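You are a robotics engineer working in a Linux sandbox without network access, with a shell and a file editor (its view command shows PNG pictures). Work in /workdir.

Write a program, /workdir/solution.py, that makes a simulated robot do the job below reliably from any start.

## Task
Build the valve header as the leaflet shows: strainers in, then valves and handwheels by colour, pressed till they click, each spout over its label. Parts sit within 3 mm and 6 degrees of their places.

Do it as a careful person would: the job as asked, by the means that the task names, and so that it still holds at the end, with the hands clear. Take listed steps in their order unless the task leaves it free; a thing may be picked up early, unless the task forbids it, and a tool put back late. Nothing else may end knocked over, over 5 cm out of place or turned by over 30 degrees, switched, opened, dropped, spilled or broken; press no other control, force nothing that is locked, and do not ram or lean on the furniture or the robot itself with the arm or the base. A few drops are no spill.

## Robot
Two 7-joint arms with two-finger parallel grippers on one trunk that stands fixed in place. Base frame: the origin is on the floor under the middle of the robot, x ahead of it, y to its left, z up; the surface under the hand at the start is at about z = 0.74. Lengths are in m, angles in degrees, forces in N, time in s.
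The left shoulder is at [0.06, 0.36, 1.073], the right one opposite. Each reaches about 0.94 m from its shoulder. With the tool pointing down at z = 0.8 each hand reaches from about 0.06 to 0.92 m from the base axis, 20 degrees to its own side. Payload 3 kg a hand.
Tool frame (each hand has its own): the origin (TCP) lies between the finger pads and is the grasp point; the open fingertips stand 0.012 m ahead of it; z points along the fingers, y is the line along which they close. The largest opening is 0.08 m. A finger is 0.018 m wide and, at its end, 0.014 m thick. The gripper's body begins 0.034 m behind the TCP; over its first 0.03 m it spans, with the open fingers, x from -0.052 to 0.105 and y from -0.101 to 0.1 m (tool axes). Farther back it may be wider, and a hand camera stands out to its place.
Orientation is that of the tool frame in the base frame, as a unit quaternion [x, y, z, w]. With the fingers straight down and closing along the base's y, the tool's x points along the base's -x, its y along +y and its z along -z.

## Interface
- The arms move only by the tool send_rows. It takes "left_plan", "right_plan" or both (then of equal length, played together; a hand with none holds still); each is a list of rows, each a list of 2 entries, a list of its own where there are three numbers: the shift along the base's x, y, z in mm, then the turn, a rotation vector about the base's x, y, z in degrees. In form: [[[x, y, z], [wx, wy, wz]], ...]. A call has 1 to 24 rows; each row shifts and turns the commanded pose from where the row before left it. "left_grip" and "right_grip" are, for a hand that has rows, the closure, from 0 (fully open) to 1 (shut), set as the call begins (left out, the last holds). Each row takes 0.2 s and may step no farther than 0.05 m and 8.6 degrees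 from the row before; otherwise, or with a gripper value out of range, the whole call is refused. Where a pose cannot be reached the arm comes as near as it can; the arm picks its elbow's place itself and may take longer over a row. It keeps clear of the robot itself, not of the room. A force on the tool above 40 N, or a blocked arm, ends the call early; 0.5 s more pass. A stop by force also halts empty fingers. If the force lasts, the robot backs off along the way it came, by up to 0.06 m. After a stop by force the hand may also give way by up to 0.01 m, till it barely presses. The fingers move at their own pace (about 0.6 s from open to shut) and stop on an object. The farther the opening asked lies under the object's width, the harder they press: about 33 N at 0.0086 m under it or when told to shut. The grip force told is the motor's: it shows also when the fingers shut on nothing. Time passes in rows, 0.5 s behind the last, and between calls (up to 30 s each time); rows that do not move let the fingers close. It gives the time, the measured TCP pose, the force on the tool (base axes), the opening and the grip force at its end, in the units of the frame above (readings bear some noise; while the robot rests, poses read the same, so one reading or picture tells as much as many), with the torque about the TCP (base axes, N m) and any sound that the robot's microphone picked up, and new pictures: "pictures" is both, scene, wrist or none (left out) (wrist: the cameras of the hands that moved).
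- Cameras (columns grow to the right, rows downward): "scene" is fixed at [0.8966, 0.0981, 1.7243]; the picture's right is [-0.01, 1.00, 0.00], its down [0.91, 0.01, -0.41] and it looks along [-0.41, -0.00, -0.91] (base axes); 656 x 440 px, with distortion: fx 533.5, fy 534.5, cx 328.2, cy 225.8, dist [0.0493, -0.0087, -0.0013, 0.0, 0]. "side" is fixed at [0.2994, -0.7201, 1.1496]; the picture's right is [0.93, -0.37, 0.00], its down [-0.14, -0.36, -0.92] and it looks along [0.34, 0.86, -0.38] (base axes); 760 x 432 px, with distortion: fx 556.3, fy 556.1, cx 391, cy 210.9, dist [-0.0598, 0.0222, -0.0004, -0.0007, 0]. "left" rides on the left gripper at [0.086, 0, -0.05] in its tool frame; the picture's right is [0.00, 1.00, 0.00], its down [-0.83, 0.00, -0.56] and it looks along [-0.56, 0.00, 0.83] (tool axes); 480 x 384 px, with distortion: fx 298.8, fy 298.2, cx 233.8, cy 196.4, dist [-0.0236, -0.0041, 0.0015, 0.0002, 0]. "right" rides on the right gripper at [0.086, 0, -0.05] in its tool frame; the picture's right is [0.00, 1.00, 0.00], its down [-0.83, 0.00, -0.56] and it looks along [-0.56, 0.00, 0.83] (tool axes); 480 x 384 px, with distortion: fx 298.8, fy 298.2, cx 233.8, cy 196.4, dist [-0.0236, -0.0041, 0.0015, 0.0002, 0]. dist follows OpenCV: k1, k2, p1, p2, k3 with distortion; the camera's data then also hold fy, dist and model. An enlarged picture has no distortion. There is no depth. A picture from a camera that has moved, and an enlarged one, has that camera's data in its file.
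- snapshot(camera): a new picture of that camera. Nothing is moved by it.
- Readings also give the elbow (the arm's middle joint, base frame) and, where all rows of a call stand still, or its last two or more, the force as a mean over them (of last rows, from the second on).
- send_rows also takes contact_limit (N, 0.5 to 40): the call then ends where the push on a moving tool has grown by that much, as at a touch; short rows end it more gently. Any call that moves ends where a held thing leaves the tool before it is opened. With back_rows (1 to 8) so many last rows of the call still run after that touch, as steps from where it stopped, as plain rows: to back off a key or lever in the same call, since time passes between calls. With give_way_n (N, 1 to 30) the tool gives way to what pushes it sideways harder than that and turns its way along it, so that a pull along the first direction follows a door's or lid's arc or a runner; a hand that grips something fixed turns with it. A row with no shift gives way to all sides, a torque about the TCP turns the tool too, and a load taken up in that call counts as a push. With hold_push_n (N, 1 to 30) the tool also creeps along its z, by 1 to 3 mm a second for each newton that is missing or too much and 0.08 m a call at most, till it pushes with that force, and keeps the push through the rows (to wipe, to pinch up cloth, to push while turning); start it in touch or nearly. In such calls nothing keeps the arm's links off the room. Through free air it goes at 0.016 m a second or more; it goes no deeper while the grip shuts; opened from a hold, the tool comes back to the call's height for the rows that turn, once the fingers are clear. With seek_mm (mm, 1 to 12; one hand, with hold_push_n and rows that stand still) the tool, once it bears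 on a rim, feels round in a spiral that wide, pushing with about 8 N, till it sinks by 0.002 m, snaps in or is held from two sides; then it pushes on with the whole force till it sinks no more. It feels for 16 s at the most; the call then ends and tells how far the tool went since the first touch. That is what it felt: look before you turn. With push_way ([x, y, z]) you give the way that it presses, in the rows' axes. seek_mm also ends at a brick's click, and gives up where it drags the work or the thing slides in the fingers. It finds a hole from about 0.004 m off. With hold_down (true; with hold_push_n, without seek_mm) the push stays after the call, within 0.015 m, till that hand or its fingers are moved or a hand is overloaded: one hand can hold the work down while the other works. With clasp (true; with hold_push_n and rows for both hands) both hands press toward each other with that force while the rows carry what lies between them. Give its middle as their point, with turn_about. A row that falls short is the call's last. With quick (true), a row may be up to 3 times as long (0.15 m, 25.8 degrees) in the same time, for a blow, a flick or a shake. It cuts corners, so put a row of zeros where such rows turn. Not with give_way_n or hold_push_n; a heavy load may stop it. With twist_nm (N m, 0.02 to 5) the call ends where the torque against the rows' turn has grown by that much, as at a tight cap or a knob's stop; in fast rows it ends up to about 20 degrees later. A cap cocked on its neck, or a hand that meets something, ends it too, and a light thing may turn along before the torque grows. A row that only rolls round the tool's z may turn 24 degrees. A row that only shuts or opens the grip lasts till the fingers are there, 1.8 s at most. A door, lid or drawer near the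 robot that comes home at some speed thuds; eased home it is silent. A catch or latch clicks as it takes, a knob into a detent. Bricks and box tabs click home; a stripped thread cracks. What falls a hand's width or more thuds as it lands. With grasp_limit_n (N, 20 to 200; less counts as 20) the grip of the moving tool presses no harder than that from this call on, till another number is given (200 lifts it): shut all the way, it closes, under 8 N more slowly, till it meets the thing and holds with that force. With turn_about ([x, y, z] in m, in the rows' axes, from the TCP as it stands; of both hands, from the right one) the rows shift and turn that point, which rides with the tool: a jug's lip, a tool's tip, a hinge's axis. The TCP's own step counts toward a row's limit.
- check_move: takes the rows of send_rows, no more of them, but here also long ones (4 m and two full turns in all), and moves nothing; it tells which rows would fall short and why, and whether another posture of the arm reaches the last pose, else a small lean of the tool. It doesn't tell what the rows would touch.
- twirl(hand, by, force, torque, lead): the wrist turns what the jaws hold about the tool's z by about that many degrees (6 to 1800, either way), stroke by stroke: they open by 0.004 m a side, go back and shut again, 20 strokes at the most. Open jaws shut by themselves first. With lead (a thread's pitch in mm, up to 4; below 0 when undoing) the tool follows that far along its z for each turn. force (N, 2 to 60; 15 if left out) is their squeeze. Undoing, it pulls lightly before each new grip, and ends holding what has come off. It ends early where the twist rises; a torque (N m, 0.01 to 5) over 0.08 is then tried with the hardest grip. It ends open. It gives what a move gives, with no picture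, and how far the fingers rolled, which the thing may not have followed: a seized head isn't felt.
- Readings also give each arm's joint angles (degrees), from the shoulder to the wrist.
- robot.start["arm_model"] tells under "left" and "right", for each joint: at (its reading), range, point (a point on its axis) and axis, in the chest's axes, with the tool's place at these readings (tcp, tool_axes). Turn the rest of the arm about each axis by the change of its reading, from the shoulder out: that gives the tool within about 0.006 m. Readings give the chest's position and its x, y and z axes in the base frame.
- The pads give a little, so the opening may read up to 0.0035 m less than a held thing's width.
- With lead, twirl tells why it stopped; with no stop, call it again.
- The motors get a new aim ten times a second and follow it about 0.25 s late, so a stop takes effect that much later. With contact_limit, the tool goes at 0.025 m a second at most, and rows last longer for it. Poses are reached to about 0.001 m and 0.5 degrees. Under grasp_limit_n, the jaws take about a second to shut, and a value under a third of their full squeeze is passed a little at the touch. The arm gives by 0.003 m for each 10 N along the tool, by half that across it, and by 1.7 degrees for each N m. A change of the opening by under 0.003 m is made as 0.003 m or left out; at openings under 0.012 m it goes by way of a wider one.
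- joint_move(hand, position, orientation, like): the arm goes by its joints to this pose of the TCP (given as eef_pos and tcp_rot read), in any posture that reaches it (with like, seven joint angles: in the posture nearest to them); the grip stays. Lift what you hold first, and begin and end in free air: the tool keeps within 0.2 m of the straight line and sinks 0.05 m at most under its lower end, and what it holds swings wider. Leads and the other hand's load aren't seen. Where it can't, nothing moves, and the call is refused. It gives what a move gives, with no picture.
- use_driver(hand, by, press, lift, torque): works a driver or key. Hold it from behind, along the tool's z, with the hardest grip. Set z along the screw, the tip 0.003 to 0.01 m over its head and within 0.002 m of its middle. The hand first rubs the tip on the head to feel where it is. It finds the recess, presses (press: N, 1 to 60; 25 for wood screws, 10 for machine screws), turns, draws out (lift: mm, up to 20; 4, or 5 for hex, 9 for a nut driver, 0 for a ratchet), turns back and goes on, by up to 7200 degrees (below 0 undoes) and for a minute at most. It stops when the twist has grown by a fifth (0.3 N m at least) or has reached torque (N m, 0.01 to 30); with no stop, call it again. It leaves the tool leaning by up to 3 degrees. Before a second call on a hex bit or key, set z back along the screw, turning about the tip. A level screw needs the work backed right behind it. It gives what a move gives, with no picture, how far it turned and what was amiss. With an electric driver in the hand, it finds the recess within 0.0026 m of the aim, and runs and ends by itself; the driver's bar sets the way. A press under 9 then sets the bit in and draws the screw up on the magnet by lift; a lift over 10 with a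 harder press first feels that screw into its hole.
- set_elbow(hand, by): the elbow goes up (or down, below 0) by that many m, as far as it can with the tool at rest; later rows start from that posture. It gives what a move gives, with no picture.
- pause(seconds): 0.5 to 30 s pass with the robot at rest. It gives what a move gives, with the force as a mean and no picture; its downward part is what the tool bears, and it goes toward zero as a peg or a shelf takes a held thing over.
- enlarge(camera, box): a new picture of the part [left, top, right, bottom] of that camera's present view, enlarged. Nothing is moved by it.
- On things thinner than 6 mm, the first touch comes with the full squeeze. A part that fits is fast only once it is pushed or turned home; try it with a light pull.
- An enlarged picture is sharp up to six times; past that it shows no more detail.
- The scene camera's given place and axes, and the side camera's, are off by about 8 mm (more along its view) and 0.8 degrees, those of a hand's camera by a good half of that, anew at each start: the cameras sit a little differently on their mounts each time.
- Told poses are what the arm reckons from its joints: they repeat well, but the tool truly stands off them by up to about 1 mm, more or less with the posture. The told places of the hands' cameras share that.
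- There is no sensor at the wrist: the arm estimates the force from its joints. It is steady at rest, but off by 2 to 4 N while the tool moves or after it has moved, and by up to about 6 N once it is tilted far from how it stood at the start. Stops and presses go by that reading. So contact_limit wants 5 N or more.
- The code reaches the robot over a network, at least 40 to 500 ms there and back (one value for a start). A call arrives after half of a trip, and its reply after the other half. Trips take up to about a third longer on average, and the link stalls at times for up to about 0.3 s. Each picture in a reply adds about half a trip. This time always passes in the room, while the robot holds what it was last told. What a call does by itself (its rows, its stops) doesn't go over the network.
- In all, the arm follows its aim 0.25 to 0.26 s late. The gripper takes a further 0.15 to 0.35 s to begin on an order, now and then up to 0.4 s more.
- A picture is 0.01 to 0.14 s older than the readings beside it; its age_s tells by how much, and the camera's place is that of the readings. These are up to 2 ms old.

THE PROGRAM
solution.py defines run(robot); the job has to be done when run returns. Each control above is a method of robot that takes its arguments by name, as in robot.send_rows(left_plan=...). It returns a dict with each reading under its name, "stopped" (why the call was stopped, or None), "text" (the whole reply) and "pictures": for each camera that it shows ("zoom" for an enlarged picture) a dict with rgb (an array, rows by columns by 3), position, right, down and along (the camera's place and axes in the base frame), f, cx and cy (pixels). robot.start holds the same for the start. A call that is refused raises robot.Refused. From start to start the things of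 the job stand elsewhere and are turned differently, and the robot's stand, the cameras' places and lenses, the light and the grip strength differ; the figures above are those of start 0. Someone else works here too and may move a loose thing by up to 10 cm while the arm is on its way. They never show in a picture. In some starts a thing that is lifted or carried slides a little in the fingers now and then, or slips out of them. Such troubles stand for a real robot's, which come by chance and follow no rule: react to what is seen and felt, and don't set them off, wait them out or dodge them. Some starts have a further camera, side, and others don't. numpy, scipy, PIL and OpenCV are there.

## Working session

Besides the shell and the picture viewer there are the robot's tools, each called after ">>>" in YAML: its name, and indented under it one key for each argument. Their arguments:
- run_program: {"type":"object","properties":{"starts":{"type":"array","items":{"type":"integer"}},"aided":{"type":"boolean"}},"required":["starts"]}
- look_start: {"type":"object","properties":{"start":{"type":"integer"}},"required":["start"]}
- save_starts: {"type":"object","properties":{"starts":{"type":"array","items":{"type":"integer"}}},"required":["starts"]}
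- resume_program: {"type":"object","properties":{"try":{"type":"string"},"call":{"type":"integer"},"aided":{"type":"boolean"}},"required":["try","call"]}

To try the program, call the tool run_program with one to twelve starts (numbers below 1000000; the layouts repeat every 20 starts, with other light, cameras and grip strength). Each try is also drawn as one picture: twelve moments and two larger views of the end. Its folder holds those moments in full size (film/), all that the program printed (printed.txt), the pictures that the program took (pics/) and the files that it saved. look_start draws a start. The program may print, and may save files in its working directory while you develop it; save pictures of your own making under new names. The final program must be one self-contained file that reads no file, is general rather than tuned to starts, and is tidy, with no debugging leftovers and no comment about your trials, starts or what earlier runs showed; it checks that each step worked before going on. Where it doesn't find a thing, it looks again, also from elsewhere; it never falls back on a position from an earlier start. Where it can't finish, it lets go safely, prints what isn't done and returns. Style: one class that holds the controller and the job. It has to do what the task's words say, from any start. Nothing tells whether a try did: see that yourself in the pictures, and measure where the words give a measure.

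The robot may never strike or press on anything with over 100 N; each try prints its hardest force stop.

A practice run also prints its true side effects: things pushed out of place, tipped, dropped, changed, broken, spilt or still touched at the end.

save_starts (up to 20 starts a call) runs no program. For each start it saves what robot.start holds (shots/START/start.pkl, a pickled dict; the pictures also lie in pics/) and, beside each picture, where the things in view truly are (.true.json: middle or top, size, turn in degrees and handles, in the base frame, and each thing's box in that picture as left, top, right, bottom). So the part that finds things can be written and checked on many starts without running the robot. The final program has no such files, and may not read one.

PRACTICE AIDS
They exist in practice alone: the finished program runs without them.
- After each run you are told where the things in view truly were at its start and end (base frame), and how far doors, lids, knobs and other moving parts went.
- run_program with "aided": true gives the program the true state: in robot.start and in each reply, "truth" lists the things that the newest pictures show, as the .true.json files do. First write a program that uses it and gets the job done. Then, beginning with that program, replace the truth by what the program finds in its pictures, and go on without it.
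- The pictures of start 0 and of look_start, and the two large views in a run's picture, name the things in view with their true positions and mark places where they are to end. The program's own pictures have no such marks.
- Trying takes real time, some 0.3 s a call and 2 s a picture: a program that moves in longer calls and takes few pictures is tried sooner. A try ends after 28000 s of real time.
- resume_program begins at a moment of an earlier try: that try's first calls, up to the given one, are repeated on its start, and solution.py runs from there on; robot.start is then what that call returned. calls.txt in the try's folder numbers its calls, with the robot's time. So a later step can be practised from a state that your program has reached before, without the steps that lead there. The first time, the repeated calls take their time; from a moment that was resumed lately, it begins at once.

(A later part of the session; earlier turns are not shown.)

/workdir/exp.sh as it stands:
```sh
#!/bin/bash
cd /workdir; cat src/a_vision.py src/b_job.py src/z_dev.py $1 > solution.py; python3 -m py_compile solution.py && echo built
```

```bash
cd /workdir && sed -n 1240,1570p solution.py
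```

```text
    def approach(self, hand, part, colour, room):
        """Comes down over a part in two stages, looking again at each. Gives the part as it then is
        and the way to take it, or None if it isn't there or isn't the one wanted."""
        low = False
        for _ in range(5):
            way = self.best_way(hand, part)
            if way.room < room:
                raise LookupError(f"there is no room to take the {part.kind}")
            over = surface(part)[:, 2].max() + FINGERTIP + 7
            straight = pointing_down((*grasp_pose(part, way)[:2, 3], 0), way.yaw)
            level = self.within_reach(hand, straight, FULL_REACH)
            high = self.clear_of_things(raised(level, max(self.table + 115, over + 12)), way.opening)
            self.travel(hand, high, opening=way.opening)
            if low and apart(level, straight) < 8:             # from farther aside, a finger would hide the part
                self.feel(hand, self.clear_of_things(raised(level, over), way.opening), short=30)
            before, part = part, self.look_again(hand, part, colour)
            if part is None or not alike(part, before, 12):
                return None
            if low and alike(part, before, 4):
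                return part, way
            low = True
        raise RuntimeError(f"the {part.kind} could not be pinned down")

    def pick(self, hand, part, colour, room):
        """Takes the part up, unless it turns out not to be there."""
        found = self.approach(hand, part, colour, room)
        if found is None:
            return
        part, way = found
        tool = grasp_pose(part, way)
        self.blocked.append(tool)
        self.feel(hand, raised(tool, hand.aim[2, 3] - tool[2, 3] + 0.2 * abs(way.pitch)))
        self.feel(hand, tool, short=2.5 if is_standing(part) else 8, step=2.5)
        self.grip(hand, 0)
        if abs(hand.width - way.width) > 3:
            self.grip(hand, way.opening)
            raise RuntimeError(f"the fingers did not close on the {part.kind}")
        self.blocked.pop()
        self.forget(part)
        part.grasp, part.width, part.opening, part.tries = pinched(part, way, hand.tool), hand.width, way.opening, 0
        hand.held = part
        self.glide(hand, self.overhead(hand, hand.aim), step=12)

    def check_hold(self, hand):
        """Measures how the part lies in the fingers. Gives whether that worked, and the view past it."""
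        part, view = hand.held, self.look(hand)
        close = self.look_closer(hand, view, placed(view.tool @ part.grasp, skin(part.kind)))
        pose, score = fit_held(view, close, part.kind, view.tool @ part.grasp)
        if score > 0.4:
            if part.kind == "wheel" and tilt_of(pose) < 20:
                pose = rib_turned(close, pose)
            part.grasp = inverse(view.tool) @ pose
            if part.kind != "strainer" and self.well_held(hand):
                part.colour = part_colour(close, part.kind, pose) or part.colour
        return score > 0.4, self.past_hand(hand, view)

    def free_spot(self):
        """A place on the table before the header, which both hands reach, away from all that is known."""
        points = np.vstack([self.obstacles()] + [tried[:3, 3] for tried in self.blocked])
        spots = [frame((self.middle[0] - back, self.middle[1] / 2 + y, self.table))
                 for back, y in grid((215, 260), (0, 60, -60, 120, -120, 180, -180))]
        return max(spots, key=lambda spot: min(np.linalg.norm(points[:, :2] - spot[:2, 3], axis=1).min(), 125))

    def way_down(self, hand, spot):
        """The tool's pose that sets the held part down at the spot: on its foot if the hand can pitch that far,
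        else in the way of resting nearest to that, with its top where the next grasp wants it."""
        part = hand.held
        points, wanted = placed(part.grasp, skin(part.kind)), self.swivelled(hand, spot, TIPPING)[:3, 0]

        def cost(attitude):
            tool = self.swivelled(hand, spot, *attitude)
            pose = tool @ part.grasp
            rest, toward = 90 * round(tilt_of(pose) / 90), pose[:3, 2] @ wanted
            lean = abs(tilt_of(pose) - rest + 3 * (rest == 90))
            toward = abs(toward) if part.kind == "strainer" else toward
            astray = np.degrees(np.arccos(np.clip(toward, -1, 1))) if rest == 90 else abs(yaw_of(pose))
            drop = placed(tool, points)[:, 2].min() - lowest_finger(tool)
            return rest / 9 + 0.3 * lean + 50 * (lean > 13) + 0.03 * astray + 0.02 * abs(attitude[1]) + max(drop - 2, 0)

        attitudes = [*grid(range(-85, 180, 6), range(-8, 15, 2)), *grid((TIPPING,), range(-36, 55, 2))]
        tool = self.swivelled(hand, spot, *min(attitudes, key=cost))
        return raised(tool, self.table - min(placed(tool, points)[:, 2].min(), lowest_finger(tool)))

    def put_down(self, hand):
        """Sets the held part down on the free table, to be taken again another way or by the other hand."""
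        spot = self.free_spot()
        self.blocked.append(spot)
        self.travel(hand, self.overhead(hand, self.way_down(hand, spot)))
        self.check_hold(hand)
        tool = self.way_down(hand, spot)
        self.travel(hand, raised(tool, 80))
        self.feel(hand, raised(tool, 6))
        self.blocked.pop()
        self.send(hand, path(hand.aim, raised(tool, -8), 2), contact_limit=5)
        pose = hand.tool @ hand.held.grasp
        part = self.let_go(hand)
        part.pose = frame((*pose[:2, 3], self.table), (0, 0, yaw_of(pose))) if tilt_of(pose) < 20 else pose
        self.note(part)
        self.relaid = 0 if is_standing(part) else self.relaid + 1
        self.draw_back(hand, 60)

    # ------------------------------------------------------------ mounting

    def tool_for(self, hand, place):
        """The tool's pose that brings the held part upright to the place, turned with it where that counts."""
        part = hand.held
        yaw = yaw_of(pointing_down((0, 0, 0)) @ part.grasp)
        turn = {"strainer": 0, "valve": yaw, "wheel": wrapped(yaw, 45)}[part.kind]
        return place @ frame(turn=(0, 0, yaw - turn)) @ inverse(part.grasp)

    def well_held(self, hand):
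        """Whether the part can be mounted as it lies in the fingers."""
        tool = self.tool_for(hand, frame())
        return tilt_of(tool) > 165 and abs(yaw_of(tool)) < 30 and tool[2, 3] > PARTS[hand.held.kind].grip - 6

    def fit_mounted(self, views, kind, port):
        """Fits a part that is taken to be on its seat, where it may lean a little; gives the fit and its score."""
        pose = self.header @ self.mounted.get((kind, port), frame((0, PORT_Y[port], PARTS[kind].seat)))
        outline, leans = SEATED[kind], np.arange(-4.5, 4.6, 1.5)
        poses = pose @ frame(turn=grid(leans, leans, (0,)))
        starts = [pose, *poses[np.argsort(-match(views[-1], outline, poses, 1.0))[:3]]]
        spread = (1, 1, 2, 2, 2, 4 if kind == "valve" else 0.01)
        fits = np.array([refine(views, outline, start, spread) for start in starts])
        scores = match(views[-1], outline, fits, 0.6)
        return fits[scores.argmax()], scores.max()

    def seat_pose(self, view, kind, port):
        """Where the part is to end; a wheel follows its valve's stem."""
        if kind != "wheel":
            return self.port(port, PARTS[kind].seat)
        return self.fit_mounted([view], "valve", port)[0] @ frame((0, 0, PARTS[kind].seat - PARTS["valve"].seat))

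    def line_up(self, hand, port):
        """Brings the held part just over its place; gives the tool's pose with the part home."""
        kind, colour = hand.held.kind, self.colours[port]
        over = PARTS[kind].rim - PARTS[kind].seat + 5
        self.travel(hand, raised(self.tool_for(hand, self.port(port, PARTS[kind].seat)), over + 30))
        for _ in range(6):
            seen, view = self.check_hold(hand)
            if not seen or not self.well_held(hand):
                raise RuntimeError(f"the {kind} has shifted too far in the fingers")
            if kind != "strainer" and hand.held.colour != colour:
                raise RuntimeError(f"the {kind} in the hand is not {colour}")
            if not self.spot_header(view):
                self.find_header()
                raise RuntimeError("the header was not where it had been")
            home = self.tool_for(hand, self.seat_pose(view, kind, port))
            error = inverse(view.tool) @ raised(home, over)
            if np.linalg.norm(error[:3, 3]) < 2.5 and np.linalg.norm(turn_of(error)) < 3:
                return home
            if apart(view.tool, home) > 8:
                self.travel(hand, raised(home, over + 30))
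            else:
                self.feel(hand, raised(home, over))
        raise RuntimeError(f"the {kind} could not be lined up")

    def feed(self, hand, home, stop, most):
        """Pushes the part down its line in short steps, till it stands stop mm over home or takes
        the force most. Each step makes good what the arm yields sideways under load; where the
        part is held up, the line gives way to the sideways force. Gives whether it clicked."""
        rest, line = hand.force, home[:2, 3].copy()
        inward = (SHOULDERS[hand.name] - line) / self.reach(hand, home)
        offset, turn, clicked, stalls = np.zeros(2), np.zeros(3), False, 0
        for _ in range(80):
            force, height = hand.force - rest, hand.tool[2, 3] - home[2, 3]
            stalls += force[2] > most
            if height < stop + 0.5 or stalls > 5 or clicked and force[2] > 24:
                break
            step = 0 if force[2] > most else min(3.0 if force[2] < min(12, most - 3) else 1.5, height - stop)
            aim = frame(turn=turn) @ home
            aim[:3, 3] = (*(line + offset + inward * 0.08 * max(force[2] - 2, 0)), hand.aim[2, 3] - step)
            reply = self.send(hand, path(hand.aim, aim, 4.5))
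            clicked = clicked or any(sound in str(reply.get("heard")) for sound in ("snap", "click"))
            if reply["stopped"]:
                break
            force, sunk = hand.force - rest, height - (hand.tool[2, 3] - home[2, 3])
            sideways = np.linalg.norm(force[:2])
            if sunk < 1 and force[2] > 3 and sideways > max(2.5, 0.2 * force[2]):
                line += force[:2] / sideways * min(0.1 * sideways, 0.5)
            offset = np.clip(offset + 0.4 * (line - hand.tool[:2, 3]), -4, 4)
            turn = np.clip(turn + 0.3 * turn_of(home @ inverse(hand.tool)), -1.5, 1.5)
        self.send(hand, path(hand.aim, hand.tool, 2.5))
        return clicked

    def mount(self, hand, port):
        """A strainer is lowered till the fingers nearly meet the port, a valve is pushed till it clicks,
        and a wheel, which would twist in the fingers, is set on its stem to be pressed home from above."""
        kind, shape = hand.held.kind, PARTS[hand.held.kind]
        home = self.line_up(hand, port)
        stop = max(self.port(port, PORT_TOP)[2, 3] + 1.5 - lowest_finger(home), 0.5) if kind == "strainer" else -6
        clicked = self.feed(hand, home, stop, shape.push)
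        if not clicked and hand.tool[2, 3] - home[2, 3] > max(stop, 1) + 2.5:
            self.glide(hand, raised(hand.aim, home[2, 3] + shape.rim - shape.seat + 8 - hand.aim[2, 3]), step=5)
            raise RuntimeError(f"the {kind} did not go home")
        self.mounted[kind, port] = frame((0, PORT_Y[port], shape.seat))
        self.let_go(hand)
        self.draw_back(hand, 45)
        self.check_seat(hand, kind, port, clicked)

    def check_seat(self, hand, kind, port, clicked):
        """Sees that the part is home, and presses it with the shut fingers while that is in doubt.
        A wheel that turned as it was let go is not pressed, but left to be taken and set once more."""
        shape = PARTS[kind]
        for pressed in range(3):
            view = self.past_hand(hand, self.look(hand))
            self.spot_header(view)
            close = self.look_closer(hand, view, placed(self.port(port, shape.seat), skin(kind)))
            pose, score = self.fit_mounted([view, close], kind, port)
            error = inverse(self.port(port, shape.seat)) @ pose
            home = score > 0.4 and np.linalg.norm(error[:3, 3]) < 2.5 and (kind == "strainer" or tilt_of(error) < 3.5)
            if home and (clicked or pressed == 2 or kind == "strainer"):
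                self.mounted[kind, port] = inverse(self.header) @ pose
                return
            if kind == "wheel" and home and not (pressed or self.redone):
                self.redone = abs(wrapped(yaw_of(rib_turned(close, pose)) - yaw_of(self.header), 45)) > 4.5
                if self.redone:
                    break
            top = self.port(port, shape.seat + shape.height + FINGERTIP) @ pointing_down((0, 0, 0))
            self.glide(hand, raised(top, 10), opening=0)
            clicked = self.feed(hand, top, -3, shape.press) or clicked
            self.glide(hand, raised(top, 12 + 8 * pressed), opening=shape.opening)
        if not clicked:
            del self.mounted[kind, port]
            self.trail = self.port(port)
            raise RuntimeError(f"the {kind} does not sit right")

    def serves(self, hand, port):
        nearest = min(self.reach(each, self.port(port)) for each in self.hands)
        return self.reach(hand, self.port(port)) <= max(EASY_REACH, nearest)

    def carrier(self, part, port):
        """The hand that is to take the part: for a standing one, a hand that also reaches its port, if there is one.
        A hand that has twice not got where it was sent gives way to the other."""
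        def cost(hand):
            if not is_standing(part):
                return hand.misses // 2, self.best_way(hand, part).cost
            to_part, to_port = self.reach(hand, part.pose), self.reach(hand, self.port(port))
            return hand.misses // 2, max(to_part, FULL_REACH), not self.serves(hand, port), max(to_part, to_port)
        return min(self.hands, key=cost)

    def hindrance(self, part, port):
        """The standing neighbour that leaves no room to take the part, if there is one."""
        near = [other for other in self.loose
                if other is not part and is_standing(other) and apart(centre(other), centre(part)) < 60]
        if near and self.best_way(self.carrier(part, port), part).room < 0:
            return min(near, key=lambda other: apart(centre(other), centre(part)))
        return None

    def advance(self, kind, port, room):
        """Takes the next step toward having a part of that kind on the port."""
        colour = None if kind == "strainer" else self.colours[port]
        hand = next((hand for hand in self.hands if hand.held), None)
        if hand:
            wanted = hand.held.kind == kind and hand.held.colour in (colour, None)
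            hand.held.tries += 1
            if wanted and hand.held.tries <= 2 and self.well_held(hand) and self.serves(hand, port):
                self.mount(hand, port)
            else:
                self.put_down(hand)
        elif self.known(kind, colour) and (self.trail is None or self.searched):
            part = min(self.known(kind, colour), key=lambda part: (
                part.colour != colour, not is_standing(part), apart(part.pose, self.port(port))))
            other = self.hindrance(part, port) if room < 0 else None
            self.pick(self.carrier(other or part, port), other or part, other.colour if other else colour, room)
        else:
            self.search(kind, colour, port)

    def install(self, kind, port, room):
        """Fetches one part and mounts it; room is the least gap to other things with which it may be taken."""
        self.trail, self.searched, self.relaid, self.redone = None, [], 0, False
        for hand in self.hands:
            hand.misses = 0
        for _ in range(70):
            if (kind, port) in self.mounted:
                return
            try:
                self.advance(kind, port, room)
            except (RuntimeError, self.robot.Refused) as trouble:
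                print(f"{kind} {port + 1}: {trouble}")
            except LookupError as trouble:
                print(f"{kind} {port + 1} has to wait: {trouble}")
                return

    def first_view(self, hand):
        return self.past_hand(hand, self.view_of(hand, self.robot.start["pictures"][hand.name]))

    def survey(self):
        """Finds the header, the true places of the hands' cameras and the trays on either side."""
        if not any(self.spot_header(self.first_view(hand)) for hand in self.hands):
            self.find_header()
        for hand in self.hands:
            self.calibrate(hand)
        self.middle = self.header[:3, 3].copy()
        self.rims = np.vstack([rim_points(self.first_view(hand), frame(self.middle + (-20, y, 0)))
                               for hand, y in zip(self.hands, (305, -305))])

    def build(self):
        self.survey()
        for kind in PARTS:
            for room, port in grid((0, -20), range(4)).tolist():
                self.install(kind, port, room)
            if any((kind, port) not in self.mounted for port in range(4)):
                return

    def finish(self, hand):
        """Sets down what the hand may still hold, and takes it clear of the work."""
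        for _ in range(6):
            try:
                if hand.held:
                    self.put_down(hand)
                self.park(hand)
                return
            except (RuntimeError, self.robot.Refused) as trouble:
                print(f"While leaving: {trouble}")

    def run(self):
        try:
            self.build()
        except Exception as trouble:               # whatever it was, the hands are to let go and leave
            print(f"Stopped: {trouble!r}")
        for hand in self.hands:
            self.finish(hand)
        missing = [f"{kind} {port + 1}" for kind in PARTS for port in range(4) if (kind, port) not in self.mounted]
        print("Not done: " + ", ".join(missing) if missing else "The header is built.")


def run(robot):
    HeaderJob(robot).run()
```

>>> run_program:
  starts: [110,111,112,113,114,115,116,117,118,119]

```text
start 110: the program ran to its end; ended at 1020 s after 607 calls; force stops 0; side effects: none; picture: runs/041_start110/film.png
truly, at the start (base frame, m): copper header middle [0.672, 0.03, 0.778], turned -95.0 degrees; mesh strainer middle [0.731, -0.206, 0.764], turned -90.0 degrees; mesh strainer middle [0.731, -0.252, 0.764], turned -90.0 degrees; mesh strainer middle [0.731, -0.298, 0.764], turned -90.0 degrees; mesh strainer middle [0.731, -0.344, 0.764], turned -90.0 degrees; red push-fit valve middle [0.712, 0.285, 0.781], turned -90.0 degrees; red handwheel middle [0.673, -0.23, 0.753], turned -90.0 degrees; blue push-fit valve middle [0.622, 0.385, 0.781], turned -90.0 degrees; blue handwheel middle [0.607, -0.32, 0.753], turned -90.0 degrees; yellow push-fit valve middle [0.712, 0.385, 0.781], turned -90.0 degrees; yellow handwheel middle [0.673, -0.32, 0.753], turned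 -90.0 degrees; green push-fit valve middle [0.622, 0.285, 0.781], turned -90.0 degrees; green handwheel middle [0.607, -0.23, 0.753], turned -90.0 degrees; valve tray middle [0.665, 0.335, 0.747], turned -90.0 degrees; handwheel tray middle [0.665, -0.275, 0.747], turned -90.0 degrees; header leaflet middle [0.882, 0.005, 0.873], turned -89.0 degrees
truly, at the end (base frame, m): copper header middle [0.672, 0.03, 0.778], turned -95.0 degrees; mesh strainer middle [0.682, -0.092, 0.809], turned -94.0 degrees; mesh strainer middle [0.689, -0.012, 0.809], turned -95.0 degrees; mesh strainer middle [0.695, 0.068, 0.809], turned -95.0 degrees; mesh strainer middle [0.702, 0.148, 0.809], turned -95.0 degrees; red push-fit valve middle [0.694, 0.148, 0.825], turned -95.0 degrees; red handwheel middle [0.702, 0.148, 0.858], turned -94.0 degrees; blue push-fit valve middle [0.687, 0.069, 0.825], turned -95.0 degrees; blue handwheel middle [0.695, 0.068, 0.858], turned -96.0 degrees; yellow push-fit valve middle [0.68, -0.011, 0.825], turned -95.0 degrees; yellow handwheel middle [0.688, -0.012, 0.858], turned -95.0 degrees; green push-fit valve middle [0.674, -0.091, 0.825], turned -95.0 degrees; green handwheel middle [0.682, -0.091, 0.858], turned -94.0 degrees; valve tray middle [0.665, 0.335, 0.747], turned -90.0 degrees
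The header is built.

start 111: the program ran to its end; ended at 1017 s after 630 calls; force stops 0; side effects: none; picture: runs/041_start111/film.png
truly, at the start (base frame, m): copper header middle [0.662, 0.169, 0.778], turned -83.0 degrees; mesh strainer middle [0.734, -0.062, 0.764], turned -93.0 degrees; mesh strainer middle [0.731, -0.108, 0.764], turned -93.0 degrees; mesh strainer middle [0.729, -0.154, 0.764], turned -93.0 degrees; mesh strainer middle [0.727, -0.2, 0.764], turned -93.0 degrees; red push-fit valve middle [0.712, 0.435, 0.781], turned -90.0 degrees; red handwheel middle [0.675, -0.083, 0.753], turned -93.0 degrees; blue push-fit valve middle [0.622, 0.535, 0.781], turned -90.0 degrees; blue handwheel middle [0.604, -0.17, 0.753], turned -93.0 degrees; yellow push-fit valve middle [0.712, 0.535, 0.781], turned -90.0 degrees; yellow handwheel middle [0.67, -0.173, 0.753], turned -93.0 degrees; green push-fit valve middle [0.622, 0.435, 0.781], turned -90.0 degrees; green handwheel middle [0.609, -0.08, 0.753], turned -93.0 degrees; handwheel tray middle [0.664, -0.128, 0.747], turned -93.0 degrees; valve tray middle [0.665, 0.485, 0.747], turned -90.0 degrees; header leaflet middle [0.883, 0.166, 0.873], turned -88.0 degrees
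truly, at the end (base frame, m): copper header middle [0.663, 0.169, 0.778], turned -83.0 degrees; mesh strainer middle [0.697, 0.052, 0.809], turned -82.0 degrees; mesh strainer middle [0.688, 0.131, 0.809], turned -87.0 degrees; mesh strainer middle [0.677, 0.211, 0.809], turned -88.0 degrees; mesh strainer middle [0.668, 0.291, 0.809], turned -88.0 degrees; red push-fit valve middle [0.66, 0.289, 0.825], turned -83.0 degrees; red handwheel middle [0.668, 0.29, 0.858], turned -83.0 degrees; blue push-fit valve middle [0.67, 0.21, 0.825], turned -83.0 degrees; blue handwheel middle [0.677, 0.211, 0.858], turned -83.0 degrees; yellow push-fit valve middle [0.679, 0.13, 0.825], turned -83.0 degrees; yellow handwheel middle [0.687, 0.131, 0.858], turned -83.0 degrees; green push-fit valve middle [0.689, 0.051, 0.825], turned -83.0 degrees; green handwheel middle [0.697, 0.052, 0.858], turned -83.0 degrees; valve tray middle [0.665, 0.485, 0.747], turned -90.0 degrees
The header is built.

start 112: the program ran to its end; ended at 940 s after 564 calls; force stops 0; side effects: none; picture: runs/041_start112/film.png
truly, at the start (base frame, m): copper header middle [0.608, 0.076, 0.778], turned -94.0 degrees; mesh strainer middle [0.681, -0.156, 0.764], turned -90.0 degrees; mesh strainer middle [0.681, -0.202, 0.764], turned -90.0 degrees; mesh strainer middle [0.681, -0.248, 0.764], turned -90.0 degrees; mesh strainer middle [0.681, -0.294, 0.764], turned -90.0 degrees; red push-fit valve middle [0.662, 0.335, 0.781], turned -90.0 degrees; red handwheel middle [0.623, -0.18, 0.753], turned -90.0 degrees; blue push-fit valve middle [0.572, 0.435, 0.781], turned -90.0 degrees; blue handwheel middle [0.557, -0.27, 0.753], turned -90.0 degrees; yellow push-fit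 valve middle [0.662, 0.435, 0.781], turned -90.0 degrees; yellow handwheel middle [0.623, -0.27, 0.753], turned -90.0 degrees; green push-fit valve middle [0.572, 0.335, 0.781], turned -90.0 degrees; green handwheel middle [0.557, -0.18, 0.753], turned -90.0 degrees; handwheel tray middle [0.615, -0.225, 0.747], turned -90.0 degrees; valve tray middle [0.615, 0.385, 0.747], turned -90.0 degrees; header leaflet middle [0.838, 0.094, 0.873], turned -88.0 degrees
truly, at the end (base frame, m): copper header middle [0.608, 0.076, 0.778], turned -94.0 degrees; mesh strainer middle [0.62, -0.045, 0.809], turned -93.0 degrees; mesh strainer middle [0.625, 0.035, 0.809], turned -93.0 degrees; mesh strainer middle [0.631, 0.114, 0.809], turned -94.0 degrees; mesh strainer middle [0.636, 0.195, 0.809], turned -95.0 degrees; red push-fit valve middle [0.628, 0.195, 0.825], turned -94.0 degrees; red handwheel middle [0.636, 0.194, 0.858], turned -94.0 degrees; blue push-fit valve middle [0.623, 0.115, 0.825], turned -94.0 degrees; blue handwheel middle [0.631, 0.114, 0.858], turned -95.0 degrees; yellow push-fit valve middle [0.618, 0.035, 0.825], turned -94.0 degrees; yellow handwheel middle [0.626, 0.035, 0.858], turned -95.0 degrees; green push-fit valve middle [0.612, -0.045, 0.825], turned -94.0 degrees; green handwheel middle [0.62, -0.045, 0.858], turned -92.0 degrees; valve tray middle [0.615, 0.385, 0.747], turned -90.0 degrees
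The header is built.

start 113: the program ran to its end; ended at 1193 s after 679 calls; force stops 0; side effects: none; picture: runs/041_start113/film.png
truly, at the start (base frame, m): copper header middle [0.705, -0.01, 0.778], turned -92.0 degrees; mesh strainer middle [0.781, -0.256, 0.764], turned -90.0 degrees; mesh strainer middle [0.781, -0.302, 0.764], turned -90.0 degrees; mesh strainer middle [0.781, -0.348, 0.764], turned -90.0 degrees; mesh strainer middle [0.781, -0.394, 0.764], turned -90.0 degrees; red push-fit valve middle [0.762, 0.235, 0.781], turned -90.0 degrees; red handwheel middle [0.723, -0.28, 0.753], turned -90.0 degrees; blue push-fit valve middle [0.672, 0.335, 0.781], turned -90.0 degrees; blue handwheel middle [0.657, -0.37, 0.753], turned -90.0 degrees; yellow push-fit valve middle [0.762, 0.335, 0.781], turned -90.0 degrees; yellow handwheel middle [0.723, -0.37, 0.753], turned -90.0 degrees; green push-fit valve middle [0.672, 0.235, 0.781], turned -90.0 degrees; green handwheel middle [0.657, -0.28, 0.753], turned -90.0 degrees; handwheel tray middle [0.715, -0.325, 0.747], turned -90.0 degrees; valve tray middle [0.715, 0.285, 0.747], turned -90.0 degrees
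truly, at the end (base frame, m): copper header middle [0.705, -0.01, 0.778], turned -92.0 degrees; mesh strainer middle [0.722, -0.131, 0.809], turned -92.0 degrees; mesh strainer middle [0.724, -0.052, 0.809], turned -92.0 degrees; mesh strainer middle [0.726, 0.029, 0.809], turned -91.0 degrees; mesh strainer middle [0.729, 0.109, 0.809], turned -90.0 degrees; red push-fit valve middle [0.721, 0.109, 0.825], turned -92.0 degrees; red handwheel middle [0.729, 0.109, 0.858], turned -91.0 degrees; blue push-fit valve middle [0.719, 0.029, 0.825], turned -92.0 degrees; blue handwheel middle [0.727, 0.029, 0.858], turned -91.0 degrees; yellow push-fit valve middle [0.716, -0.051, 0.825], turned -92.0 degrees; yellow handwheel middle [0.724, -0.051, 0.858], turned -91.0 degrees; green push-fit valve middle [0.713, -0.131, 0.825], turned -92.0 degrees; green handwheel middle [0.721, -0.131, 0.858], turned -92.0 degrees
The header is built.

start 114: the program ran to its end; ended at 854 s after 570 calls; force stops 0; side effects: none; picture: runs/041_start114/film.png
truly, at the start (base frame, m): copper header middle [0.617, 0.08, 0.778], turned -102.0 degrees; mesh strainer middle [0.686, -0.16, 0.764], turned -95.0 degrees; mesh strainer middle [0.682, -0.206, 0.764], turned -95.0 degrees; mesh strainer middle [0.678, -0.252, 0.764], turned -95.0 degrees; mesh strainer middle [0.675, -0.298, 0.764], turned -95.0 degrees; red push-fit valve middle [0.662, 0.335, 0.781], turned -90.0 degrees; red handwheel middle [0.626, -0.179, 0.753], turned -95.0 degrees; blue push-fit valve middle [0.572, 0.435, 0.781], turned -90.0 degrees; blue handwheel middle [0.553, -0.263, 0.753], turned -95.0 degrees; yellow push-fit valve middle [0.662, 0.435, 0.781], turned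 -90.0 degrees; yellow handwheel middle [0.619, -0.269, 0.753], turned -95.0 degrees; green push-fit valve middle [0.572, 0.335, 0.781], turned -90.0 degrees; green handwheel middle [0.561, -0.174, 0.753], turned -95.0 degrees; handwheel tray middle [0.615, -0.223, 0.747], turned -95.0 degrees; header leaflet middle [0.832, 0.088, 0.873], turned -90.0 degrees; valve tray middle [0.615, 0.385, 0.747], turned -90.0 degrees
truly, at the end (base frame, m): copper header middle [0.617, 0.08, 0.778], turned -102.0 degrees; mesh strainer middle [0.611, -0.041, 0.809], turned -108.0 degrees; mesh strainer middle [0.629, 0.036, 0.809], turned -106.0 degrees; mesh strainer middle [0.646, 0.114, 0.809], turned -108.0 degrees; mesh strainer middle [0.663, 0.193, 0.809], turned -102.0 degrees; red push-fit valve middle [0.655, 0.194, 0.825], turned -102.0 degrees; red handwheel middle [0.663, 0.193, 0.858], turned -104.0 degrees; blue push-fit valve middle [0.638, 0.116, 0.825], turned -102.0 degrees; blue handwheel middle [0.646, 0.114, 0.858], turned -104.0 degrees; yellow push-fit valve middle [0.62, 0.038, 0.825], turned -102.0 degrees; yellow handwheel middle [0.628, 0.036, 0.858], turned -104.0 degrees; green push-fit valve middle [0.603, -0.04, 0.825], turned -102.0 degrees; green handwheel middle [0.611, -0.042, 0.858], turned -103.0 degrees; valve tray middle [0.615, 0.385, 0.747], turned -90.0 degrees
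The header is built.

start 115: the program ran to its end; ended at 1232 s after 692 calls; force stops 0; side effects: none; picture: runs/041_start115/film.png
truly, at the start (base frame, m): copper header middle [0.707, 0.172, 0.778], turned -101.0 degrees; mesh strainer middle [0.781, -0.056, 0.764], turned -90.0 degrees; mesh strainer middle [0.781, -0.102, 0.764], turned -90.0 degrees; mesh strainer middle [0.781, -0.148, 0.764], turned -90.0 degrees; mesh strainer middle [0.781, -0.194, 0.764], turned -90.0 degrees; red push-fit valve middle [0.762, 0.435, 0.781], turned -90.0 degrees; red handwheel middle [0.723, -0.08, 0.753], turned -90.0 degrees; blue push-fit valve middle [0.672, 0.535, 0.781], turned -90.0 degrees; blue handwheel middle [0.657, -0.17, 0.753], turned -90.0 degrees; yellow push-fit valve middle [0.762, 0.535, 0.781], turned -90.0 degrees; yellow handwheel middle [0.723, -0.17, 0.753], turned -90.0 degrees; green push-fit valve middle [0.672, 0.435, 0.781], turned -90.0 degrees; green handwheel middle [0.657, -0.08, 0.753], turned -90.0 degrees; handwheel tray middle [0.715, -0.125, 0.747], turned -90.0 degrees; valve tray middle [0.715, 0.485, 0.747], turned -90.0 degrees
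truly, at the end (base frame, m): copper header middle [0.707, 0.172, 0.778], turned -101.0 degrees; mesh strainer middle [0.703, 0.05, 0.809], turned -101.0 degrees; mesh strainer middle [0.718, 0.129, 0.809], turned -103.0 degrees; mesh strainer middle [0.75, 0.286, 0.809], turned -98.0 degrees; red push-fit valve middle [0.742, 0.287, 0.825], turned -101.0 degrees; red handwheel middle [0.75, 0.285, 0.858], turned -102.0 degrees; blue push-fit valve middle [0.726, 0.209, 0.825], turned -101.0 degrees; blue handwheel middle [0.734, 0.207, 0.858], turned -101.0 degrees; yellow push-fit valve middle [0.711, 0.13, 0.825], turned -101.0 degrees; yellow handwheel middle [0.719, 0.129, 0.858], turned -100.0 degrees; green push-fit valve middle [0.695, 0.052, 0.825], turned -101.0 degrees; green handwheel middle [0.703, 0.05, 0.858], turned -101.0 degrees; valve tray middle [0.715, 0.485, 0.747], turned -90.0 degrees
The header is built.

start 116: the program ran to its end; ended at 1016 s after 629 calls; force stops 0; side effects: none; picture: runs/041_start116/film.png
truly, at the start (base frame, m): copper header middle [0.67, 0.076, 0.778], turned -93.0 degrees; mesh strainer middle [0.731, -0.156, 0.764], turned -90.0 degrees; mesh strainer middle [0.731, -0.202, 0.764], turned -90.0 degrees; mesh strainer middle [0.731, -0.248, 0.764], turned -90.0 degrees; mesh strainer middle [0.731, -0.294, 0.764], turned -90.0 degrees; red push-fit valve middle [0.712, 0.335, 0.781], turned -90.0 degrees; red handwheel middle [0.673, -0.18, 0.753], turned -90.0 degrees; blue push-fit valve middle [0.622, 0.435, 0.781], turned -90.0 degrees; blue handwheel middle [0.607, -0.27, 0.753], turned -90.0 degrees; yellow push-fit valve middle [0.712, 0.435, 0.781], turned -90.0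 degrees; yellow handwheel middle [0.673, -0.27, 0.753], turned -90.0 degrees; green push-fit valve middle [0.622, 0.335, 0.781], turned -90.0 degrees; green handwheel middle [0.607, -0.18, 0.753], turned -90.0 degrees; handwheel tray middle [0.665, -0.225, 0.747], turned -90.0 degrees; valve tray middle [0.665, 0.385, 0.747], turned -90.0 degrees; header leaflet middle [0.887, 0.088, 0.873], turned -90.0 degrees
truly, at the end (base frame, m): copper header middle [0.67, 0.076, 0.778], turned -93.0 degrees; mesh strainer middle [0.685, -0.045, 0.809], turned -93.0 degrees; mesh strainer middle [0.688, 0.035, 0.809], turned -92.0 degrees; mesh strainer middle [0.692, 0.115, 0.809], turned -92.0 degrees; mesh strainer middle [0.695, 0.195, 0.809], turned -102.0 degrees; red push-fit valve middle [0.687, 0.195, 0.825], turned -93.0 degrees; red handwheel middle [0.695, 0.195, 0.858], turned -49.0 degrees; blue push-fit valve middle [0.684, 0.115, 0.825], turned -93.0 degrees; blue handwheel middle [0.692, 0.115, 0.858], turned -92.0 degrees; yellow push-fit valve middle [0.68, 0.035, 0.825], turned -93.0 degrees; yellow handwheel middle [0.688, 0.035, 0.858], turned -92.0 degrees; green push-fit valve middle [0.676, -0.045, 0.825], turned -93.0 degrees; green handwheel middle [0.684, -0.045, 0.858], turned -91.0 degrees; valve tray middle [0.665, 0.385, 0.747], turned -90.0 degrees
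wheel 4: the wheel slipped out of the right hand
The header is built.

start 117: the program ran to its end; ended at 1146 s after 679 calls; force stops 0; side effects: none; picture: runs/041_start117/film.png
truly, at the start (base frame, m): copper header middle [0.721, -0.029, 0.778], turned -95.0 degrees; mesh strainer middle [0.781, -0.256, 0.764], turned -90.0 degrees; mesh strainer middle [0.781, -0.302, 0.764], turned -90.0 degrees; mesh strainer middle [0.781, -0.348, 0.764], turned -90.0 degrees; mesh strainer middle [0.781, -0.394, 0.764], turned -90.0 degrees; red push-fit valve middle [0.762, 0.235, 0.781], turned -90.0 degrees; red handwheel middle [0.723, -0.28, 0.753], turned -90.0 degrees; blue push-fit valve middle [0.672, 0.335, 0.781], turned -90.0 degrees; blue handwheel middle [0.657, -0.37, 0.753], turned -90.0 degrees; yellow push-fit valve middle [0.762, 0.335, 0.781], turned -90.0 degrees; yellow handwheel middle [0.723, -0.37, 0.753], turned -90.0 degrees; green push-fit valve middle [0.672, 0.235, 0.781], turned -90.0 degrees; green handwheel middle [0.657, -0.28, 0.753], turned -90.0 degrees; handwheel tray middle [0.715, -0.325, 0.747], turned -90.0 degrees; valve tray middle [0.715, 0.285, 0.747], turned -90.0 degrees
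truly, at the end (base frame, m): copper header middle [0.721, -0.029, 0.778], turned -95.0 degrees; mesh strainer middle [0.73, -0.15, 0.809], turned -95.0 degrees; mesh strainer middle [0.738, -0.071, 0.809], turned -95.0 degrees; mesh strainer middle [0.745, 0.008, 0.809], turned -96.0 degrees; mesh strainer middle [0.752, 0.088, 0.809], turned -96.0 degrees; red push-fit valve middle [0.744, 0.089, 0.825], turned -95.0 degrees; red handwheel middle [0.752, 0.088, 0.858], turned -95.0 degrees; blue push-fit valve middle [0.736, 0.009, 0.825], turned -95.0 degrees; blue handwheel middle [0.744, 0.009, 0.858], turned -95.0 degrees; yellow push-fit valve middle [0.729, -0.07, 0.825], turned -95.0 degrees; yellow handwheel middle [0.737, -0.071, 0.858], turned -96.0 degrees; green push-fit valve middle [0.722, -0.15, 0.825], turned -95.0 degrees; green handwheel middle [0.73, -0.151, 0.858], turned -94.0 degrees
The header is built.

start 118: the program ran to its end; ended at 865 s after 562 calls; force stops 0; side effects: none; picture: runs/041_start118/film.png
truly, at the start (base frame, m): copper header middle [0.668, -0.02, 0.778], turned -81.0 degrees; mesh strainer middle [0.73, -0.253, 0.764], turned -92.0 degrees; mesh strainer middle [0.729, -0.299, 0.764], turned -92.0 degrees; mesh strainer middle [0.727, -0.345, 0.764], turned -92.0 degrees; mesh strainer middle [0.726, -0.391, 0.764], turned -92.0 degrees; red push-fit valve middle [0.712, 0.235, 0.781], turned -90.0 degrees; red handwheel middle [0.672, -0.275, 0.753], turned -92.0 degrees; blue push-fit valve middle [0.622, 0.335, 0.781], turned -90.0 degrees; blue handwheel middle [0.603, -0.363, 0.753], turned -92.0 degrees; yellow push-fit valve middle [0.712, 0.335, 0.781], turned -90.0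 degrees; yellow handwheel middle [0.669, -0.365, 0.753], turned -92.0 degrees; green push-fit valve middle [0.622, 0.235, 0.781], turned -90.0 degrees; green handwheel middle [0.606, -0.273, 0.753], turned -92.0 degrees; valve tray middle [0.665, 0.285, 0.747], turned -90.0 degrees; header leaflet middle [0.886, -0.015, 0.873], turned -91.0 degrees; handwheel tray middle [0.662, -0.32, 0.747], turned -92.0 degrees
truly, at the end (base frame, m): copper header middle [0.668, -0.02, 0.778], turned -81.0 degrees; mesh strainer middle [0.707, -0.136, 0.809], turned -72.0 degrees; mesh strainer middle [0.694, -0.057, 0.809], turned -99.0 degrees; mesh strainer middle [0.681, 0.022, 0.809], turned -78.0 degrees; red push-fit valve middle [0.66, 0.1, 0.825], turned -80.0 degrees; red handwheel middle [0.668, 0.101, 0.858], turned -82.0 degrees; blue push-fit valve middle [0.673, 0.021, 0.825], turned -81.0 degrees; blue handwheel middle [0.681, 0.022, 0.858], turned -82.0 degrees; yellow push-fit valve middle [0.686, -0.058, 0.825], turned -81.0 degrees; yellow handwheel middle [0.694, -0.057, 0.858], turned -82.0 degrees; green push-fit valve middle [0.699, -0.137, 0.825], turned -81.0 degrees; green handwheel middle [0.707, -0.136, 0.858], turned -82.0 degrees; handwheel tray middle [0.662, -0.32, 0.747], turned -92.0 degrees
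The header is built.

start 119: the program ran to its end; ended at 1249 s after 920 calls; force stops 0; side effects: green valve on the floor; picture: runs/041_start119/film.png
truly, at the start (base frame, m): copper header middle [0.675, 0.035, 0.778], turned -83.0 degrees; mesh strainer middle [0.732, -0.216, 0.764], turned -98.0 degrees; mesh strainer middle [0.725, -0.262, 0.764], turned -98.0 degrees; mesh strainer middle [0.719, -0.307, 0.764], turned -98.0 degrees; mesh strainer middle [0.712, -0.353, 0.764], turned -98.0 degrees; red push-fit valve middle [0.712, 0.285, 0.781], turned -90.0 degrees; red handwheel middle [0.671, -0.231, 0.753], turned -98.0 degrees; blue push-fit valve middle [0.622, 0.385, 0.781], turned -90.0 degrees; blue handwheel middle [0.593, -0.311, 0.753], turned -98.0 degrees; yellow push-fit valve middle [0.712, 0.385, 0.781], turned -90.0 degrees; yellow handwheel middle [0.658, -0.32, 0.753], turned -98.0 degrees; green push-fit valve middle [0.622, 0.285, 0.781], turned -90.0 degrees; green handwheel middle [0.606, -0.222, 0.753], turned -98.0 degrees; valve tray middle [0.665, 0.335, 0.747], turned -90.0 degrees; handwheel tray middle [0.657, -0.275, 0.747], turned -98.0 degrees; header leaflet middle [0.886, 0.023, 0.873], turned -92.0 degrees
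truly, at the end (base frame, m): copper header middle [0.675, 0.035, 0.778], turned -83.0 degrees; mesh strainer middle [0.71, -0.082, 0.809], turned -95.0 degrees; mesh strainer middle [0.7, -0.003, 0.809], turned -93.0 degrees; mesh strainer middle [0.691, 0.077, 0.809], turned -93.0 degrees; mesh strainer middle [0.682, 0.157, 0.809], turned -98.0 degrees; red push-fit valve middle [0.673, 0.155, 0.825], turned -83.0 degrees; red handwheel middle [0.671, -0.231, 0.753], turned -98.0 degrees; blue push-fit valve middle [0.683, 0.076, 0.825], turned -83.0 degrees; blue handwheel middle [0.593, -0.311, 0.753], turned -98.0 degrees; yellow push-fit valve middle [0.692, -0.004, 0.825], turned -83.0 degrees; yellow handwheel middle [0.658, -0.32, 0.753], turned -98.0 degrees; green push-fit valve middle [0.294, 1.656, 0.015], turned -160.0 degrees; green handwheel middle [0.606, -0.222, 0.753], turned -98.0 degrees; valve tray middle [0.665, 0.335, 0.747], turned -90.0 degrees
valve 1: the valve slipped out of the left hand
valve 1: the valve slipped out of the left hand
valve 1 has to wait: the valve is nowhere to be seen
valve 1 has to wait: the valve is nowhere to be seen
Not done: valve 1, wheel 1, wheel 2, wheel 3, wheel 4
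```

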